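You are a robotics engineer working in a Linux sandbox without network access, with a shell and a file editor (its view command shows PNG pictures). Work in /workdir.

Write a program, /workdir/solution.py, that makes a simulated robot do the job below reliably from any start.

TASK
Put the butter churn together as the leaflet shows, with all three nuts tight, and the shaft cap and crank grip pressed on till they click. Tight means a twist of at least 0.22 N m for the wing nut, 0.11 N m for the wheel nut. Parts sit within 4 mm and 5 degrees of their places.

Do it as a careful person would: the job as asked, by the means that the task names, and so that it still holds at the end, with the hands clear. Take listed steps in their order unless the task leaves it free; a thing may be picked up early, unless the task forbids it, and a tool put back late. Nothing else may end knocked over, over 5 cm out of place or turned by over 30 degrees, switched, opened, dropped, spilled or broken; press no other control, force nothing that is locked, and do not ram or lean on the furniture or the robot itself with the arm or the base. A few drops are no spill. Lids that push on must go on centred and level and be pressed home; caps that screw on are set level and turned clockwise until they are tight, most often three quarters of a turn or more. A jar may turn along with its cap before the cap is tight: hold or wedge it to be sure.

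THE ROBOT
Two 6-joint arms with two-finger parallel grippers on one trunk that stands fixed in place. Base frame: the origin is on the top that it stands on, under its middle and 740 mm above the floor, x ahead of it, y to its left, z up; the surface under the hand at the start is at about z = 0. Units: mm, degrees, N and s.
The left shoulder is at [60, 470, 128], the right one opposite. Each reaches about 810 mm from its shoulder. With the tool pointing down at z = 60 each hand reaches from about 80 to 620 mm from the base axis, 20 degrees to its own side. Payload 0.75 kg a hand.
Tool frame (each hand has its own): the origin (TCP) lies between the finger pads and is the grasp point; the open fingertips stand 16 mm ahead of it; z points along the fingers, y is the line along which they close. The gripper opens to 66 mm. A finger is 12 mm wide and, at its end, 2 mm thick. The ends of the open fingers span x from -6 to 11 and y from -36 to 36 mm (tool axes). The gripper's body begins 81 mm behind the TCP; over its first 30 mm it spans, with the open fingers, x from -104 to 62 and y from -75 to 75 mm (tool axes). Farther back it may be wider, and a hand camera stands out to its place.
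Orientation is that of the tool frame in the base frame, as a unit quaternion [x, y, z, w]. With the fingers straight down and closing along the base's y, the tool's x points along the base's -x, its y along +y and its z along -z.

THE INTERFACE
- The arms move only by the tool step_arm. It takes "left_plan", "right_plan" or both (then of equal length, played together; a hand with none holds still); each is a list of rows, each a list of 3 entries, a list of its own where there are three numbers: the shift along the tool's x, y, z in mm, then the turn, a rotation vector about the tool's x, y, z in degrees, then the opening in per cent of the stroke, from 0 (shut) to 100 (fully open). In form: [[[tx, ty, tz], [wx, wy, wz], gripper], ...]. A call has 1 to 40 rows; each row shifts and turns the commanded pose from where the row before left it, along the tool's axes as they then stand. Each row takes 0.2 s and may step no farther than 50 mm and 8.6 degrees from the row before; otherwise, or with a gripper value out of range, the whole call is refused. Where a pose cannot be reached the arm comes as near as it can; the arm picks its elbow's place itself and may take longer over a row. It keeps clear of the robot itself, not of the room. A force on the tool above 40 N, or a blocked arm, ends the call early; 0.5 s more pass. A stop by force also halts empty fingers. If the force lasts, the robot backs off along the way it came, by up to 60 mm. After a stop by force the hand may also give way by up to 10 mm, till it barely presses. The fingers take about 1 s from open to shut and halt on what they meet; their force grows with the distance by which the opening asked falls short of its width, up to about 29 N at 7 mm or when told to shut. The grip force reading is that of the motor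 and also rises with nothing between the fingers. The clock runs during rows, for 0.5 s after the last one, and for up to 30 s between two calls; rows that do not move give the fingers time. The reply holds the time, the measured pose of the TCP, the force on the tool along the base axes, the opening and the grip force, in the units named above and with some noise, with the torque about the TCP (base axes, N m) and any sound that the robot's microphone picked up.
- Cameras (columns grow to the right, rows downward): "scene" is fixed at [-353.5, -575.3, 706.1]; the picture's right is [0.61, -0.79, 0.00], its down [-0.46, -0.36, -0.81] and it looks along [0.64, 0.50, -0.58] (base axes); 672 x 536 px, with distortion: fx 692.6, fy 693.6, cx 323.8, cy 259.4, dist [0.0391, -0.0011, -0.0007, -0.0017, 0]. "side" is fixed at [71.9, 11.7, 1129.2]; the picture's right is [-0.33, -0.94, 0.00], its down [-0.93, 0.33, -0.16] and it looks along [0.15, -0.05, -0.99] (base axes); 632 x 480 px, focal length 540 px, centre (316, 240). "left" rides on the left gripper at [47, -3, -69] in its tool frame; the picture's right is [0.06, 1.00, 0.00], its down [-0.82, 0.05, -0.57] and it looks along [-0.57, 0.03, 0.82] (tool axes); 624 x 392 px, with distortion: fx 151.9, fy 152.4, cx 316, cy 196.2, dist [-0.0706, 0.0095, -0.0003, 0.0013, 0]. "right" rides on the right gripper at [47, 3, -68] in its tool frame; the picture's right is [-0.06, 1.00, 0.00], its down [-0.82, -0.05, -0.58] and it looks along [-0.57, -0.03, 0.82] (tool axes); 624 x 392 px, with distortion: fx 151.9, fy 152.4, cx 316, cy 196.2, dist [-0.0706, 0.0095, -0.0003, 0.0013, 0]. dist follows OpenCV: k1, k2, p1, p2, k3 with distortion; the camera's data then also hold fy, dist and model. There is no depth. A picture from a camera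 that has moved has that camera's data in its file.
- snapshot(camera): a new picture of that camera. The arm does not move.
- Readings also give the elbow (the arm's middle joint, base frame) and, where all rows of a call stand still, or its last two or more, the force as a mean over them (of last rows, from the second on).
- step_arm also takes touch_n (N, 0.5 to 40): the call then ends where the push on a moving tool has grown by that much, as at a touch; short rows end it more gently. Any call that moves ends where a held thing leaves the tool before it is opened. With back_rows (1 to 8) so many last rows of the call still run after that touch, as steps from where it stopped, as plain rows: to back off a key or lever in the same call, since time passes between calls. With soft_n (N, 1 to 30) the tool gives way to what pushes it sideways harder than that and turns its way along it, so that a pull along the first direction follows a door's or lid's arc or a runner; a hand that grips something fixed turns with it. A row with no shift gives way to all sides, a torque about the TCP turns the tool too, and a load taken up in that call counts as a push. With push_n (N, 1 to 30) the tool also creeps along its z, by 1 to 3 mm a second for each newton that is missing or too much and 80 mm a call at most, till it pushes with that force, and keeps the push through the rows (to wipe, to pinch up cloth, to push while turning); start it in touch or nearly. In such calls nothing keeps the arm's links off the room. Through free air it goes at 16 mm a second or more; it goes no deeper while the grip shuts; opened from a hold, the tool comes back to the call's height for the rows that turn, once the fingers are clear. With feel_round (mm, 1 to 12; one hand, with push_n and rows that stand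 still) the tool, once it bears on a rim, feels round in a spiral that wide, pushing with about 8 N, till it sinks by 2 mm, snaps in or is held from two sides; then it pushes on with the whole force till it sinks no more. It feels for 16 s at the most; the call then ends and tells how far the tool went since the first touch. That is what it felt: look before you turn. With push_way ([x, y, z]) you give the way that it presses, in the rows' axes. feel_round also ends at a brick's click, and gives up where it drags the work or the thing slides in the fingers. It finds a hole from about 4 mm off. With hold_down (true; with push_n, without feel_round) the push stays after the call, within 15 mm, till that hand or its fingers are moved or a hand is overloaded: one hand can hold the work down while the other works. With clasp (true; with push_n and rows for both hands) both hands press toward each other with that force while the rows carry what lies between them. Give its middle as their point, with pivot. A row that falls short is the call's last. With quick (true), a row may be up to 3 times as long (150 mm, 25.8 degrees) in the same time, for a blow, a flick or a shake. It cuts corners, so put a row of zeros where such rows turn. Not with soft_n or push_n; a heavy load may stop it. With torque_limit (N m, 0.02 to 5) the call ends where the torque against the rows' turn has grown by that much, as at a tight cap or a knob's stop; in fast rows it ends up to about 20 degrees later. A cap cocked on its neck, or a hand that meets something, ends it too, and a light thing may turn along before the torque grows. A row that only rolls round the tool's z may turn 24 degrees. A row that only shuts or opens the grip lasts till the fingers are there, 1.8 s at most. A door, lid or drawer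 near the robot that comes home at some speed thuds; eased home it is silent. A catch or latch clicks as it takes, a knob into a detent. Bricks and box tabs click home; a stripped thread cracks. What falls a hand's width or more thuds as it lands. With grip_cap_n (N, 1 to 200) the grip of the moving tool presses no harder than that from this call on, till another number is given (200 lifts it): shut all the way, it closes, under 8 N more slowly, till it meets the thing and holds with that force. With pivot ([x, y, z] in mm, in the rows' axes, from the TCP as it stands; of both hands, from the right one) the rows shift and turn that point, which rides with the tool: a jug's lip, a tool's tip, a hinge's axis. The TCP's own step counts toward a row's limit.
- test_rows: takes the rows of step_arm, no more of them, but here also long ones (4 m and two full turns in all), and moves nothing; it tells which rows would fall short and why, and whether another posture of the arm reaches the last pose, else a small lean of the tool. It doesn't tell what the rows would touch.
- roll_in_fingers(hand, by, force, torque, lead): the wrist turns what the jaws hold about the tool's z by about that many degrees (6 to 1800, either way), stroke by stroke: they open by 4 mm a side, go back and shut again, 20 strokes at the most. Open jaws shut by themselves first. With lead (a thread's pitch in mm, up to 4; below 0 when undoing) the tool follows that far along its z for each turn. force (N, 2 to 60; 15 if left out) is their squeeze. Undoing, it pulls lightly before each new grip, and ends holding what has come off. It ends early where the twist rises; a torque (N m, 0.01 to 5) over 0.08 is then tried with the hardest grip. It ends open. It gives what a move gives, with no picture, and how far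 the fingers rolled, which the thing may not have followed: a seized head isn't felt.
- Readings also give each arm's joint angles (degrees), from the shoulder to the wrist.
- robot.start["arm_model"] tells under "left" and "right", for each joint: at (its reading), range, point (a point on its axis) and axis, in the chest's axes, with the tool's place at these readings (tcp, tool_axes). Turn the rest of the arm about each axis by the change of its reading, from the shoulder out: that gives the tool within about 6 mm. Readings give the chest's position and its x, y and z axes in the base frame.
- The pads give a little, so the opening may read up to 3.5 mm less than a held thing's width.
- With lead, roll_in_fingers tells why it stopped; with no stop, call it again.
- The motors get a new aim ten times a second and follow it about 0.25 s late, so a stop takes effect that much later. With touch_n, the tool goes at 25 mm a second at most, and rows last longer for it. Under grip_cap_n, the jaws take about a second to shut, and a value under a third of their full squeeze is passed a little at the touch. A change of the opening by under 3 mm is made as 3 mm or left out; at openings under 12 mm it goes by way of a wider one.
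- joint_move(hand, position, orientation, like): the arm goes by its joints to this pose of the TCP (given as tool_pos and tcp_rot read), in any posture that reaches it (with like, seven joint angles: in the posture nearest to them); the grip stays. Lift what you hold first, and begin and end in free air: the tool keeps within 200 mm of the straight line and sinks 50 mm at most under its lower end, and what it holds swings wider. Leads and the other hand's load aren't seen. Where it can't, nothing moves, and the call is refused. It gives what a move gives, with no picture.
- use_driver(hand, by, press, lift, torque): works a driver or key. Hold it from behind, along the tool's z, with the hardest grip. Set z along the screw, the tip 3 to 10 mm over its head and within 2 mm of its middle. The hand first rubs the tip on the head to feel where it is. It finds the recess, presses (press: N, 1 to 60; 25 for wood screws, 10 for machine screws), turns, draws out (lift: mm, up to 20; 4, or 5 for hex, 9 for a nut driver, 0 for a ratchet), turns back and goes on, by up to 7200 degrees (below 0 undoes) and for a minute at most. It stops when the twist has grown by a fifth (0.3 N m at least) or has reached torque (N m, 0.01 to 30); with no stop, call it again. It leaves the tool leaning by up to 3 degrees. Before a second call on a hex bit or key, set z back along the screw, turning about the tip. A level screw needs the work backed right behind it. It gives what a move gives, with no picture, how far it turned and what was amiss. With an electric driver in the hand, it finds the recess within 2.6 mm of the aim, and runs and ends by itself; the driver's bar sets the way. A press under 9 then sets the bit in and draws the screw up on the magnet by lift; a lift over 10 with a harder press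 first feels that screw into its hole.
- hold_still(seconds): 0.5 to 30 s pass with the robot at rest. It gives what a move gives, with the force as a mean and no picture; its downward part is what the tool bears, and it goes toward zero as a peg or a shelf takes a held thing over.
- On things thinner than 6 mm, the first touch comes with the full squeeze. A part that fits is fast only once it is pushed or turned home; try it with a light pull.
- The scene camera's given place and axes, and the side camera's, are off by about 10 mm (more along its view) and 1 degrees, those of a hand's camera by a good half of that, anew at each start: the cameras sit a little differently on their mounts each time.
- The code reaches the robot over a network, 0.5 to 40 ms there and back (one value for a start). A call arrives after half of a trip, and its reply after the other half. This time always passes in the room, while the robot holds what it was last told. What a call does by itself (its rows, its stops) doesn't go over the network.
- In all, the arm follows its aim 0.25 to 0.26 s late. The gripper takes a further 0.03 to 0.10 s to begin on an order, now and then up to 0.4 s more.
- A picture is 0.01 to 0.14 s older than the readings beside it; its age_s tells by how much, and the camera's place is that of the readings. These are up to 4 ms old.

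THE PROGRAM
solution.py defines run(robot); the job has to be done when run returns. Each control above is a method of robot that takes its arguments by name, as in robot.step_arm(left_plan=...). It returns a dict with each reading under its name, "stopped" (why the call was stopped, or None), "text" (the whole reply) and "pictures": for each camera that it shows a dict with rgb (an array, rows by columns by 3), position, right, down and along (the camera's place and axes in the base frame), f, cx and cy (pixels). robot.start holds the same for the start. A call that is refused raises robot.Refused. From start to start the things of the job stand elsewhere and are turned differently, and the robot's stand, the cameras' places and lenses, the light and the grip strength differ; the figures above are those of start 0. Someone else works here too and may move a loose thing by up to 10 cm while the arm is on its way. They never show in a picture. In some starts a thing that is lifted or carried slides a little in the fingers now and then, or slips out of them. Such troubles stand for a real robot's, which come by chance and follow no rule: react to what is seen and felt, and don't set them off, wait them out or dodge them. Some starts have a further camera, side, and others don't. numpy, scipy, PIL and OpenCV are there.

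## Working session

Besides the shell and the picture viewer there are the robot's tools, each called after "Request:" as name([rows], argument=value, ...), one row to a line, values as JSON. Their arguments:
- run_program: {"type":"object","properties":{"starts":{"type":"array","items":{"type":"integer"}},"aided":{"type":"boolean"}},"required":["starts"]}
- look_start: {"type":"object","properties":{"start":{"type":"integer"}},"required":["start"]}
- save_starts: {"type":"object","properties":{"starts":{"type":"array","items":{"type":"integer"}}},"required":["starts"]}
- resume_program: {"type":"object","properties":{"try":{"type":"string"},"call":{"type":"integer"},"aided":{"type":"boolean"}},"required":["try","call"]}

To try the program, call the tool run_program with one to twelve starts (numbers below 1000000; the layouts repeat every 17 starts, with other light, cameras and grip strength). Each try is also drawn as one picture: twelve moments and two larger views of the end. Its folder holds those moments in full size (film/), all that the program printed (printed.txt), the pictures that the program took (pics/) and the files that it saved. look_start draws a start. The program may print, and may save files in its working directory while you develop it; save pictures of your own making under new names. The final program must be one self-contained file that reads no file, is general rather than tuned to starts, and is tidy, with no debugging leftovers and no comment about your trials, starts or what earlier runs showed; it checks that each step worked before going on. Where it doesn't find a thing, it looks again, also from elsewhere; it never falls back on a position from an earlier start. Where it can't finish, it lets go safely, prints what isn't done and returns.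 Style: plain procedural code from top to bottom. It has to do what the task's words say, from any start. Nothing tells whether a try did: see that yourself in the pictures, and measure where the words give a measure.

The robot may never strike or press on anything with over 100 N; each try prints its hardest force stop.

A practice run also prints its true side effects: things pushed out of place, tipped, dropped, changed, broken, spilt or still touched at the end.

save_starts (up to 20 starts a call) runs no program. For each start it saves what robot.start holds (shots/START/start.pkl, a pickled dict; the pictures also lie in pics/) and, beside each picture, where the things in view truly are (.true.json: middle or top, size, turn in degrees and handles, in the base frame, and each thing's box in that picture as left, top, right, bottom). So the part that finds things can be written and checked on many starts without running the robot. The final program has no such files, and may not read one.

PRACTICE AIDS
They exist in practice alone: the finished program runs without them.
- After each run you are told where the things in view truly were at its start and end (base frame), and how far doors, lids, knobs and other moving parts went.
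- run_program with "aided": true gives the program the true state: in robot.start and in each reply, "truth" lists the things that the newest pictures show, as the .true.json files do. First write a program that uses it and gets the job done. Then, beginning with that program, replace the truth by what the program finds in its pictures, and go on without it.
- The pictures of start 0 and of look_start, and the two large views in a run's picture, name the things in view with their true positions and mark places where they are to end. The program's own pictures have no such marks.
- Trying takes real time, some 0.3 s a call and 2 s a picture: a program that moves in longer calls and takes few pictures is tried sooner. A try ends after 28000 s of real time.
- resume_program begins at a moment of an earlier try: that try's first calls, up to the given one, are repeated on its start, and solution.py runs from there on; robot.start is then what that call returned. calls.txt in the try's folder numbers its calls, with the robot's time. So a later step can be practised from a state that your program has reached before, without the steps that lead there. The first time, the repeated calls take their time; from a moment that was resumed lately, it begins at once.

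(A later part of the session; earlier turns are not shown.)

```bash
cd /workdir; cat src/a_core.py src/b_calib.py src/c_motion.py
```

```text
"""Assembles the butter churn in the order of its leaflet, with the two hand cameras as the only eyes."""
import re
from functools import cache
from itertools import islice, product
from types import SimpleNamespace as Record

import cv2
import numpy as np
from scipy import ndimage
from scipy.optimize import least_squares, linear_sum_assignment
from scipy.spatial.transform import Rotation

HANDS = ("left", "right")
UP = np.array([0.0, 0.0, 1.0])
DEG = np.pi / 180
world = Record()


class Trouble(Exception):
    """A step did not go as it should."""


class Missing(Trouble):
    """A part was looked for all over the table, in vain."""


# ---------------------------------------------------------------- geometry

def rot(vector):
    """Rotation matrix of a rotation vector in degrees."""
    return cv2.Rodrigues(np.array(vector, float) * DEG)[0]


def rot_x(a):
    c, s = np.cos(a * DEG), np.sin(a * DEG)
    return np.array([[1, 0, 0], [0, c, -s], [0, s, c]])


def rot_y(a):
    c, s = np.cos(a * DEG), np.sin(a * DEG)
    return np.array([[c, 0, s], [0, 1, 0], [-s, 0, c]])


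def rot_z(a):
    c, s = np.cos(a * DEG), np.sin(a * DEG)
    return np.array([[c, -s, 0], [s, c, 0], [0, 0, 1]])


def rot_vector(matrix):
    return Rotation.from_matrix(matrix).as_rotvec() / DEG


def norm(v):
    return np.linalg.norm(v, axis=-1)


def bearing(v):
    return np.arctan2(v[1], v[0]) / DEG


def wrap(angle, period=360):
    return (angle + period / 2) % period - period / 2


def polar(radius, angle, z=0.0):
    return np.array([radius * np.cos(angle * DEG), radius * np.sin(angle * DEG), z])


def at_height(p, z):
    return np.array([p[0], p[1], z], float)


def facing(yaw, pitch=0.0):
    """Tool axes with the fingers down, the camera looking toward yaw, and the fingers swung that way by pitch."""
    return rot_z(yaw) @ rot_y(180 - pitch)


# ---------------------------------------------------------------- the arms

UPPER_ARM = np.array([59.55, 0.0, 300.0])
FOREARM, WRIST = 300.0, 199.8
PAD = 3.5  # the middle of the finger pads lies this far along the tool's x
FLANGE = rot_y(90)
JOINT_LOW = np.array([-168, -70, -74, -120, 14, -165])
JOINT_HIGH = np.array([168, 66, 80, 120, 121, 165])


def forward(q):
    """TCP, tool axes and elbow, from the shoulder, at six joint angles."""
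    upper = rot_z(q[0]) @ rot_y(q[1])
    fore = upper @ rot_y(q[2])
    tool = fore @ rot_x(q[3]) @ rot_y(q[4]) @ rot_x(q[5]) @ FLANGE
    elbow = upper @ UPPER_ARM
    return elbow + FOREARM * fore[:, 0] + WRIST * tool[:, 2], tool, elbow


def inverse(p, axes):
    """Joint angles for a TCP given from the shoulder; the elbow is straight where it is out of reach."""
    w = p - WRIST * axes[:, 2]
    d, a, bend = norm(w), norm(UPPER_ARM), np.arctan2(UPPER_ARM[0], UPPER_ARM[2]) / DEG
    at_shoulder = np.arccos(np.clip((a * a + d * d - FOREARM ** 2) / (2 * a * d), -1, 1)) / DEG
    at_elbow = np.arccos(np.clip((a * a + FOREARM ** 2 - d * d) / (2 * a * FOREARM), -1, 1)) / DEG
    q = [bearing(w), np.arctan2(norm(w[:2]), w[2]) / DEG - at_shoulder - bend, 90 - at_elbow + bend]
    m = (rot_z(q[0]) @ rot_y(q[1] + q[2])).T @ axes @ FLANGE.T
    wrist = [np.arctan2(m[1, 0], -m[2, 0]), np.arccos(np.clip(m[0, 0], -1, 1)), np.arctan2(m[0, 1], m[0, 2])]
    return np.r_[q, np.array(wrist) / DEG]


def true_pose(arm, q, errors=None):
    """Where the tool really is. errors: joint zeros, shift and tilt of the shoulder, turn and shift of the camera."""
    e = arm.errors if errors is None else errors
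    p, axes, _ = forward(q + e[:6])
    tilt = rot([e[9], e[10], 0])
    return arm.shoulder + e[6:9] + tilt @ p, tilt @ axes


def joints_for(arm, p, axes):
    """The joint readings at which the tool really has this pose."""
    e = arm.errors
    tilt = rot([e[9], e[10], 0])
    return inverse(tilt.T @ (p - arm.shoulder - e[6:9]), tilt.T @ axes) - e[:6]


def take_readings(reply):
    world.reply = reply
    world.clicks += bool(re.search(r"heard:.*(snap|click)", reply["text"]))
    for arm in world.arms:
        arm.read = np.array(reply[arm.name + "_tool_pos"]) - arm.shoulder
        arm.q = inverse(arm.read, Rotation.from_quat(reply[arm.name + "_tcp_rot"]).as_matrix())
        arm.p, arm.axes = true_pose(arm, arm.q)
        arm.opening = reply[arm.name + "_opening"]
        arm.force = np.array(reply[arm.name + "_contact_force"])


def set_up(robot):
    world.robot, world.arms, world.clicks = robot, [], 0
    world.dice, world.setbacks = np.random.default_rng(0), 0
    start = robot.start
    for name in HANDS:
        shoulder = np.array(start["chest position"]) + start["arm_model"][name]["point"][1]
        world.arms.append(Record(name=name, shoulder=shoulder, errors=np.zeros(17), grip=66.0, held=None,
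                                 rows=np.inf, settled=(np.zeros(6), np.zeros(6))))
    take_readings(start)
    for arm in world.arms:
        arm.aim = arm.q.copy()
        camera, axes = start["pictures"][arm.name], forward(arm.q)[1]
        arm.mount_axes = axes.T @ picture_axes(camera)
        arm.mount = axes.T @ (np.array(camera["position"]) - arm.shoulder - arm.read)


# ---------------------------------------------------------------- cameras

def picture_axes(camera):
    u, _, v = np.linalg.svd(np.array([camera["right"], camera["down"], camera["along"]], float).T)
    return u @ v


def place_camera(view, errors=None):
    """Camera position and axes of a view under its arm's calibration."""
    arm = view.arm
    e = arm.errors if errors is None else errors
    view.p, view.axes = true_pose(arm, view.q, e)
    view.eye = view.p + view.axes @ (arm.mount + e[14:17])
    view.frame = view.axes @ rot(e[11:14]) @ arm.mount_axes


def make_view(arm, camera):
    axes = picture_axes(camera) @ arm.mount_axes.T
    q = inverse(np.array(camera["position"]) - axes @ arm.mount - arm.shoulder, axes)
    matrix = np.array([[camera["f"], 0, camera["cx"]], [0, camera.get("fy", camera["f"]), camera["cy"]], [0, 0, 1]])
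    view = Record(arm=arm, q=q, rgb=camera["rgb"], matrix=matrix, dist=np.array(camera.get("dist", [0] * 5), float),
                  opening=arm.opening)
    place_camera(view)
    return view


def look(arm):
    return make_view(arm, world.robot.snapshot(camera=arm.name)["pictures"][arm.name])


def project(view, points):
    """Pixels of points; those beside or behind the camera come out far off the picture."""
    c = (points - view.eye) @ view.frame
    depth = np.maximum(c[..., 2], 0.28 * norm(c[..., :2]) + 1e-6)
    x, y = c[..., 0] / depth, c[..., 1] / depth
    k1, k2, p1, p2, k3 = view.dist
    r = x * x + y * y
    u = view.matrix[0, 0] * (x * k + 2 * p1 * x * y + p2 * (r + 2 * x * x)) + view.matrix[0, 2]
    v = view.matrix[1, 1] * (y * k + p1 * (r + 2 * y * y) + 2 * p2 * x * y) + view.matrix[1, 2]
    return np.stack([u, v], -1)


def camera_rays(view, pixels):
    flat = cv2.undistortPointsIter(np.array(pixels, float).reshape(-1, 1, 2), view.matrix, view.dist, None, None,
                                   (cv2.TERM_CRITERIA_COUNT, 40, 0)).reshape(-1, 2)
    return np.c_[flat, np.ones(len(flat))]


def on_level(view, rays, z=0.0):
    """Where rays of the camera meet the level z."""
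    d = rays @ view.frame.T
    return view.eye + d * ((z - view.eye[2]) / d[:, 2:])


def sample(image, pixels, outside=0):
    """An image's values at an array of pixels."""
    flat = pixels.reshape(-1, 2).astype(np.float32)
    grid = np.zeros((-(-len(flat) // 512) * 512, 2), np.float32)
    grid[:len(flat)] = flat
    values = cv2.remap(image, grid.reshape(-1, 512, 2), None, cv2.INTER_LINEAR, borderValue=(outside,) * 4)
    return values.reshape(len(grid), -1)[:len(flat)].reshape(pixels.shape[:-1] + image.shape[2:])


def blur(image, sigma):
    return cv2.GaussianBlur(image, (0, 0), sigma)


def masked_blur(image, mask, sigma):
    return blur(image * mask, sigma) / (blur(mask, sigma) + 1e-4)


# ---------------------------------------------------------------- calibration on the grain of the table

CELL = 2.5
MAP_CORNER = np.array([-420.0, -760.0])
MAP = np.dstack(np.meshgrid(np.arange(MAP_CORNER[0], 800, CELL), np.arange(MAP_CORNER[1], 760, CELL), [0.0],
                            indexing="ij")).astype(np.float32)
ERROR_SPREAD = np.r_[3, 1, 2, 3, 3, 3, 2, 2, 2, 0.3, 0.3, 0.35, 0.35, 0.35, 6, 6, 6]


def map_pixels(points):
    return (points[..., 1::-1] - MAP_CORNER[::-1]) / CELL


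def find_table(view):
    """Marks the pixels that show bare table, and measures the table's colour."""
    logs = np.log(blur(view.rgb.astype(np.float32), 1.0) + 4)
    light = logs.mean(2)
    hue = logs - light[..., None]
    slope = np.hypot(cv2.Sobel(light, cv2.CV_32F, 1, 0), cv2.Sobel(light, cv2.CV_32F, 0, 1)) / 8
    spots = MAP[::4, ::4].reshape(-1, 3)
    spots = spots[(norm(spots - view.eye) < 1.5 * view.eye[2] + 60) & (norm(spots - [300, 0, 0]) < 560)]
    pixels = project(view, spots)
    pixels = pixels[sample(slope, pixels, 1) < 0.02]
    if len(pixels) < 20:
        pixels = np.argwhere(slope < 0.02)[::7, ::-1]
    lights, hues = sample(light, pixels), sample(hue, pixels)
    plain = (lights > np.percentile(lights, 85) - 0.7) & (norm(hues) < np.percentile(norm(hues), 25) + 0.15)
    if not plain.any():
        plain[:] = True
    view.table_light, view.table_hue = np.median(lights[plain]), np.median(hues[plain], 0)
    bare = (abs(light - view.table_light) < 0.6) & (norm(hue - view.table_hue) < 0.06) & (slope < 0.024)
    view.bare = cv2.morphologyEx(bare.astype(np.uint8), cv2.MORPH_OPEN, np.ones((5, 5), np.uint8))


def table_grain(view):
    """The fine pattern of the table as the view shows it, laid out on the map, and where it is known."""
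    pixels = project(view, MAP)
    pixels[norm(MAP - view.eye) > 2.2 * view.eye[2]] = -9
    known = cv2.erode(view.bare, np.ones((5, 5), np.uint8)).astype(np.float32)
    known = (sample(known, pixels) > 0.99).astype(np.float32)
    light = sample(np.log(view.rgb.astype(np.float32).mean(2) + 4), pixels)
    grain = masked_blur(light, known, 0.9) - masked_blur(light, known, 4.5)
    return np.clip(grain, -0.04, 0.04) * known, known


def match_grain(first, second, reach, half=12):
    """Pairs of table points, as two views place them, that show the same patch of grain."""
    (a, a_known), (b, b_known) = first, second
    size, edge = 2 * half + 1, half + reach
    shared = cv2.blur(a_known * b_known, (size, size))[edge:-edge:half + 4, edge:-edge:half + 4]
    pairs = []
    for i, j in np.argwhere(shared > 0.7) * (half + 4) + edge:
        inner, outer = np.s_[i - half:i + half + 1, j - half:j + half + 1], np.s_[i - edge:i + edge + 1, j - edge:j + edge + 1]
        sums = [cv2.matchTemplate(u, v, cv2.TM_CCORR) for u, v in (
            (b[outer], a[inner]), (b[outer] ** 2, a_known[inner]), (b_known[outer], a[inner] ** 2))]
        score = sums[0] / np.sqrt(np.maximum(sums[1], 2e-3) * np.maximum(sums[2], 2e-3))
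        u, v = np.unravel_index(score.argmax(), score.shape)
        if score[u, v] > 0.55 and 0 < u < 2 * reach and 0 < v < 2 * reach:
            pairs.append([[i, j], [i + u - reach + peak_offset(score[u - 1:u + 2, v]),
                                   j + v - reach + peak_offset(score[u, v - 1:v + 2])]])
    pairs = np.array(pairs, float).reshape(-1, 2, 2) * CELL + MAP_CORNER
    return np.concatenate([pairs, np.zeros((len(pairs), 2, 1))], 2)


def peak_offset(three):
    return 0.5 * (three[0] - three[2]) / np.minimum(three[0] + three[2] - 2 * three[1], -1e-9)


def calibrate(views, rounds):
    """Finds both arms' errors from the table patches that several views share; gives the median misfit in mm."""
    for reach, partners in rounds:
        grains = [table_grain(view) for view in views]
        coarse = np.array([known[::6, ::6].ravel() for _, known in grains])
        overlap = coarse @ coarse.T
        couples = set()
        for i, view in enumerate(views):
            own = [j for j in np.argsort(-overlap[i]) if j != i and views[j].arm is view.arm]
            other = [j for j in np.argsort(-overlap[i]) if views[j].arm is not view.arm]
            couples |= {(min(i, j), max(i, j)) for j in own[:2 * partners:2] + other[:partners // 2]}
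        links = []
        for i, j in sorted(couples):
            pairs = match_grain(grains[i], grains[j], reach)
            if len(pairs) > 3:
                links.append([(views[k], camera_rays(views[k], project(views[k], pairs[:, n])))
                              for n, k in enumerate((i, j))])
        if len(links) < len(views) / 2:
            raise Trouble("the table shows too little grain to calibrate on")

        def misfit(x):
            for view in views:
                place_camera(view, x[:17] if view.arm is world.arms[0] else x[17:])
            gaps = [on_level(*one) - on_level(*two) for one, two in links]
            return np.concatenate(gaps)[:, :2]

        spread = np.tile(ERROR_SPREAD, 2)
        x = np.concatenate([arm.errors for arm in world.arms])
        for scale in (reach, reach / 2, reach / 4, reach / 4):
            weight = 1 / np.sqrt(1 + (norm(misfit(x))[:, None] / scale) ** 2) / 2
            x = least_squares(lambda y: np.r_[(weight * misfit(y)).ravel(), y / spread], x, max_nfev=3).x
        gap = np.median(norm(misfit(x)))
        for arm, errors in zip(world.arms, (x[:17], x[17:])):
            arm.errors = errors
    for arm in world.arms:
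        arm.p, arm.axes = true_pose(arm, arm.q)
    return gap


# ---------------------------------------------------------------- keeping clear

def rod(a, b, radius, spacing=None):
    """Balls (x, y, z, radius) along a line."""
    a, b = np.array(a, float), np.array(b, float)
    steps = int(norm(b - a) / (spacing or max(radius, 6))) + 2
    return np.c_[np.linspace(a, b, steps), np.full(steps, radius)]


def hoop(radius, z, thickness, centre=(0, 0)):
    """Balls round a level circle."""
    a = np.linspace(0, 2 * np.pi, int(2 * np.pi * radius / max(1.3 * thickness, 7)) + 3)[:-1]
    return np.c_[centre[0] + radius * np.cos(a), centre[1] + radius * np.sin(a), 0 * a + z, 0 * a + thickness]


def moved(balls, p, axes):
    return np.c_[balls[:, :3] @ axes.T + p, balls[:, 3]]


TRUNK = np.vstack([rod((-10, 0, 60), (-175, 0, 570), 34), hoop(30, 20, 28, (-10, 0)), hoop(20, 65, 28, (-10, 0))])


def arm_balls(arm):
    elbow = arm.shoulder + forward(arm.q)[2]
    wrist = arm.p - WRIST * arm.axes[:, 2]
    hand = np.vstack([rod((-70, 0, -115), (25, 0, -105), 50), rod((0, -45, -95), (0, 45, -95), 42),
                      rod((0, -30, 0), (0, 30, 0), 20), rod((0, -35, -45), (0, 35, -45), 32)])
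    return np.vstack([rod(arm.shoulder, elbow, 50), rod(elbow, wrist, 45), rod(wrist, wrist + 90 * arm.axes[:, 2], 45),
                      moved(hand, arm.p, arm.axes)])


def fixtures():
    balls = [TRUNK, world.leaflet_balls]
    for arm in world.arms:
        foot = arm.shoulder[:2]
        balls += [hoop(85, -5, 25, foot), hoop(40, 45, 40, foot), rod((*foot, 80), (*foot, 140), 60)]
    return np.vstack(balls)


def things(but=None):
    """The fixtures and all parts that lie about or are fitted, as balls."""
    skipped = [getattr(but, "stands_for", but)] + [arm.held for arm in world.arms]
    return np.vstack([fixtures()] + [moved(part.shape.balls, part.p, part.axes) for part in world.parts
                                     if part.found and not any(part is other for other in skipped)])


def obstacles(arm):
    """Everything that this arm must not touch, as balls."""
    return np.vstack([things()] + [arm_balls(other) for other in world.arms if other is not arm])


def box_gap(points, low, high):
    d = np.maximum(np.array(low) - points, points - np.array(high))
    return norm(np.maximum(d, 0)) + np.minimum(d.max(1), 0)


def line_gap(points, a, b):
    t = np.clip((points - a) @ (b - a) / ((b - a) @ (b - a)), 0, 1)
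    return norm(points - a - t[:, None] * (b - a))


def hand_gap(local, opening):
    """Distance of points, given in tool axes, from the hand."""
    x, y, z = local.T
    back = np.clip(16 - z, 0, 97)
    sides = np.c_[abs(x - PAD) - 5 - 0.25 * back,
                  np.maximum(opening / 2 - abs(y), 0.92 * (abs(y) - opening / 2 - 3 - 0.42 * back)),
                  np.maximum(z - 16, -81 - z)]
    fingers = norm(np.maximum(sides, 0)) + np.minimum(sides.max(1), 0)
    return np.minimum.reduce([fingers, box_gap(local, (-35, -75, -115), (35, 75, -81)),
                              box_gap(local, (-106, -40, -160), (35, 40, -81)),
                              box_gap(local, (30, -16, -110), (66, 16, -52)),
                              box_gap(local, (-45, -45, -235), (45, 45, -110))])


def clearance(arm, q, balls, opening=None, load=None):
    """The least distance of arm, hand and load (balls in tool axes) from the obstacles; of the hand's body from the table."""
    p, axes = true_pose(arm, q)
    elbow, wrist = arm.shoulder + forward(q)[2], p - WRIST * axes[:, 2]
    tall = balls[(balls[:, 2] > 150) & (norm(balls[:, :2] - arm.shoulder[:2]) > 100)]
    links = np.minimum(line_gap(tall[:, :3], arm.shoulder, elbow) - 50, line_gap(tall[:, :3], elbow, wrist) - 42) - tall[:, 3]
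    near = balls[norm(balls[:, :3] - (p + wrist) / 2) < 300]
    local = (near[:, :3] - p) @ axes
    corners = np.array([[35, 75, -81], [35, -75, -81], [-35, 75, -81], [-35, -75, -81], [-106, 40, -81], [-106, -40, -81],
                        [66, 16, -52], [66, -16, -52]])
    gaps = [links, hand_gap(local, opening or max(arm.grip, arm.opening)) - near[:, 3], corners @ axes[2] + p[2]]
    if load is not None:
        gaps.append((norm(local[:, None] - load[:, :3]) - near[:, 3:] - load[:, 3]).ravel())
    return np.concatenate(gaps).min()


def within_reach(arm, p, axes, stretch=596, spare=0):
    q = joints_for(arm, p, axes)
    return (230 - 10 * spare < norm(p - WRIST * axes[:, 2] - arm.shoulder) < stretch
            and (q > JOINT_LOW - spare).all() and (q < JOINT_HIGH + spare).all())


def load_balls(arm):
    return None if arm.held is None else moved(arm.held.shape.balls, arm.held.in_hand, arm.held.in_hand_axes)


# ---------------------------------------------------------------- moving

STIFFNESS = np.array([43, 265, 227, 10, 37, 10.4]) * DEG
SLACK = np.array([0.25, 0.45, 0.45, 0.25, 0.2, 0.3])
CRUISE = 45  # the least height of hand and load on their way


def sag(q):
    """How far the joints hang from their aims under the arm's weight."""
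    p, axes, elbow = forward(q)
    out = polar(1, q[0])
    return np.array([0, 0.0019 * (p - 100 * axes[:, 2]) @ out, 0.0016 * (p - 100 * axes[:, 2] - elbow) @ out, 0, 0, 0])


def percent(opening):
    return float(np.clip(opening / 0.66, 0, 100))


def rows_through(arm, aims, step=40.0):
    """Rows that take the arm's aim through these joint angles."""
    rows, last = [], arm.aim
    p0, axes0, _ = forward(last)
    for aim in aims:
        p1, axes1, _ = forward(aim)
        count = max(norm(p1 - p0) / step, norm(rot_vector(axes0.T @ axes1)) / 7.5, abs(aim - last).max() / 9)
        count = max(int(np.ceil(count * 1.1 - 0.1)), 1)
        for q in np.linspace(last, aim, count + 1)[1:]:
            p1, axes1, _ = forward(q)
            rows.append([(axes0.T @ (p1 - p0)).tolist(), rot_vector(axes0.T @ axes1).tolist(), percent(arm.grip)])
            p0, axes0 = p1, axes1
        last = aim
    return rows


def drive(arm, aims, step=40.0, still=0, **options):
    """Takes the arm's aim through these joint angles; gives the reason if it was stopped."""
    rows = rows_through(arm, aims, step) + [[[0, 0, 0], [0, 0, 0], percent(arm.grip)]] * still
    arm.rows += len(rows)
    for first in range(0, len(rows), 40):
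        take_readings(world.robot.step_arm(**{arm.name + "_plan": rows[first:first + 40]}, **options))
        if world.reply["stopped"]:
            arm.aim, arm.rows = arm.q.copy(), np.inf
            note('STOPPED', arm.name, world.reply["stopped"], arm.p, arm.force)
            check_hold(arm)
            return world.reply["stopped"]
    if len(aims):
        arm.aim = np.array(aims[-1])
    check_hold(arm)
    return None


def check_hold(arm):
    """Notices when the held part has left the fingers."""
    part, told = arm.held, re.search("left the|leaves|slip", world.reply["stopped"] or "")
    if part and arm.grip == 0 and (told or arm.opening < max(0.5 * part.width - 2, 1)):
        note('SLIP', part.name, arm.opening, arm.p, 'base', named("base").p, seen(part.name))
        carry_along(arm)
        arm.held, part.found, part.dropped = None, False, True
        raise Trouble("the %s has slipped out of the fingers" % part.name)


def reset_aim(arm):
    """Makes the aim of an arm in free air known again: a stop, a row that falls short, or a long run of rows puts it off."""
    if arm.rows < 200:
        return
    aim = arm.q - sag(arm.q)
    p, axes, _ = forward(aim)
    try:
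        take_readings(world.robot.joint_move(hand=arm.name, position=(p + arm.shoulder).tolist(),
                                             orientation=Rotation.from_matrix(axes).as_quat().tolist(),
                                             like=world.reply[arm.name + "_joint angles"]))
    except world.robot.Refused:
        note('REFUSED')
        return
    arm.aim, arm.rows, arm.settled = aim, np.inf if world.reply["stopped"] else 0, (arm.q, np.zeros(6))
    check_hold(arm)


def set_fingers(arm, opening, **options):
    arm.grip = opening
    return drive(arm, [], still=2, **options)


def line_of(arm, p0, axes0, p1, axes1, spacing=15.0):
    """Joint angles along a straight line of the tool."""
    turn = rot_vector(axes0.T @ axes1)
    count = int(max(norm(p1 - p0) / spacing, norm(turn) / 7)) + 1
    return [joints_for(arm, p0 + t * (p1 - p0), axes0 @ rot(t * turn)) for t in np.linspace(0, 1, count + 1)[1:]]


def follow(arm, path, step=40.0, still=1, **options):
    """Moves the arm through these joint angles, with its sag and its joints' friction allowed for."""
    aims, last = [], arm.q
    for q in path:
        aims.append(q - sag(q) + SLACK * np.clip((q - last) / 0.15, -1, 1))
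        last = q
    return drive(arm, aims, step, still, **options)


def raised(arm, q, z):
    """The way from a pose straight up to height z, drawn in toward the shoulder where the reach ends."""
    p, axes = true_pose(arm, q)
    path = []
    for level in np.linspace(p[2], z, int(max(z - p[2], 0) / 35) + 2)[1:] if z > p[2] + 1 else ():
        wrist = at_height(p, level) - WRIST * axes[:, 2] - arm.shoulder
        room = np.sqrt(max(592 ** 2 - wrist[2] ** 2, 1))
        path.append(joints_for(arm, at_height(p, level) - polar(max(norm(wrist[:2]) - room, 0), bearing(wrist)), axes))
    return path


def route(arm, start, goal, margin=14, ceiling=400):
    """The lowest clear way between two sets of joint angles, or None."""
    balls, load = obstacles(arm), load_balls(arm)
    ends = [(true_pose(arm, q)[0], clearance(arm, q, balls, load=load)) for q in (start, goal)]
    lowest = min(p[2] for p, _ in ends)

    def clear(q):
        p, axes = true_pose(arm, q)
        need = min([margin] + [min(gap - 2.5 + 0.3 * norm(p - end), max(gap, 0) - 2.5 + 0.1 * norm(p - end))
                               for end, gap in ends])
        bottom = p[2] - 22 if load is None else min(p[2] - 22, (load[:, :3] @ axes[2] - load[:, 3]).min() + p[2])
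        away = min(norm((p - end)[:2]) for end, _ in ends)
        return (clearance(arm, q, balls, load=load) > need and (q > JOINT_LOW - 4).all() and (q < JOINT_HIGH + 4).all()
                and (away < 8 or bottom > min(CRUISE, 18 + 0.3 * away)))

    for drawn_in in (False, True) if ceiling > 300 else (False,):
        for z in (0, *np.arange(lowest + 30, ceiling, 35)):
            corners = [start] + raised(arm, start, z)
            down = raised(arm, goal, z)[::-1] + [goal]
            if drawn_in:
                tucked = inverse(polar(270, 0, max(z, 200) - arm.shoulder[2]), facing(0))
                corners += [np.r_[corners[-1][0], tucked[1:5], corners[-1][5]], np.r_[down[0][0], tucked[1:5], down[0][5]]]
            corners += down
            path = []
            for a, b in zip(corners, corners[1:]):
                count = int(max(norm(forward(a)[0] - forward(b)[0]) / 34, abs(a - b).max() / 6)) + 1
                path += list(np.linspace(a, b, 4 * count + 1)[1:])
                if count > 1 and load is not None:
                    path = path[:-4 * count] + [a] * 4 + path[-4 * count:] + [b] * 4
            if all(clear(q) for q in path[7::8] + path[3::8] + path[1::4] + path[::2] * (load is not None)):
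                return path[3::4]
    return None


def detour(arm, goal):
    """A way to some joint angles by a station somewhere in the open, or None."""
    balls, load = obstacles(arm), load_balls(arm)
    for _ in range(150):
        q = world.dice.uniform(np.minimum(arm.q, goal) - 25, np.maximum(arm.q, goal) + 25)
        p, axes = true_pose(arm, q)
        if p[2] > 150 and within_reach(arm, p, axes) and clearance(arm, q, balls, load=load) > 20:
            out = route(arm, arm.q, q, 10)
            onward = out and route(arm, q, goal, 10)
            if onward:
                note('detour', p)
                return out + onward
    return None


def way_length(*corners):
    return norm(np.diff(corners, axis=0) * [3, 3, 3, 1, 1, 0.7]).sum()


def stations(arm, start, goal, level):
    """Joint angles at which hand and load stand in the open at a level, those nearest to the way first."""
    poses, balls, load = [], obstacles(arm), load_balls(arm)
    for between in np.linspace(start, goal, 3):
        for swing in np.arange(-100, 30, 7) * np.sign(arm.shoulder[1]):
            axes = rot_z(swing - between[0]) @ true_pose(arm, between)[1]
            poses += [(at_height(arm.shoulder + polar(radius, swing), level), axes) for radius in range(230, 580, 45)]
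    joints = [joints_for(arm, *pose) for pose in poses if within_reach(arm, *pose)]
    joints.sort(key=lambda q: way_length(start, q, goal))
    return list(islice((q for q in joints if clearance(arm, q, balls, load=load) > 20), 70))


def low_route(arm, start, goal):
    """A way that keeps a load near the table, where it could not fall far: straight or by one or two stations; or None."""
    ends = [true_pose(arm, q) for q in (start, goal)]
    if not arm.held or max((p + axes @ arm.held.in_hand)[2] for p, axes in ends) > 70:
        return None
    for level in max(p[2] for p, _ in ends) + np.array([30, 65]):
        corners = [start, goal]
        leg = cache(lambda a, b: route(arm, corners[a], corners[b], 10, level + 10))
        if leg(0, 1):
            return leg(0, 1)
        corners += stations(arm, start, goal, level)
        pairs = sorted(product(range(2, len(corners)), repeat=2),
                       key=lambda pair: way_length(start, corners[pair[0]], corners[pair[1]], goal) + 40 * len(set(pair)))
        for a, b in islice(((a, b) for a, b in pairs if leg(b, 1) and leg(0, a)), 30):
            if a == b or leg(a, b):
                note('stations', level, true_pose(arm, corners[a])[0], true_pose(arm, corners[b])[0])
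                return leg(0, a) + (leg(a, b) if a != b else []) + leg(b, 1)
    return None


def go(arm, path):
    """Follows a way through free air; tells whether the arm got to its end."""
    stopped = follow(arm, path, 45)
    astray = abs(arm.q - path[-1]).max() > 4
    if astray:
        note('ASTRAY', arm.q - path[-1], path[-1], world.reply["text"][:300].replace("\n", " "))
        arm.rows = np.inf
    reset_aim(arm)
    return not (stopped or astray)


def travel(arm, p, axes):
    """Goes to a pose round the obstacles."""
    goal = joints_for(arm, p, axes)
    for _ in range(2):
        path = low_route(arm, arm.q, goal) or route(arm, arm.q, goal) or route(arm, arm.q, goal, margin=7) or detour(arm, goal)
        if path is None:
            break
        if go(arm, path):
            return
    raise Trouble("no clear way for the %s arm" % arm.name)
```

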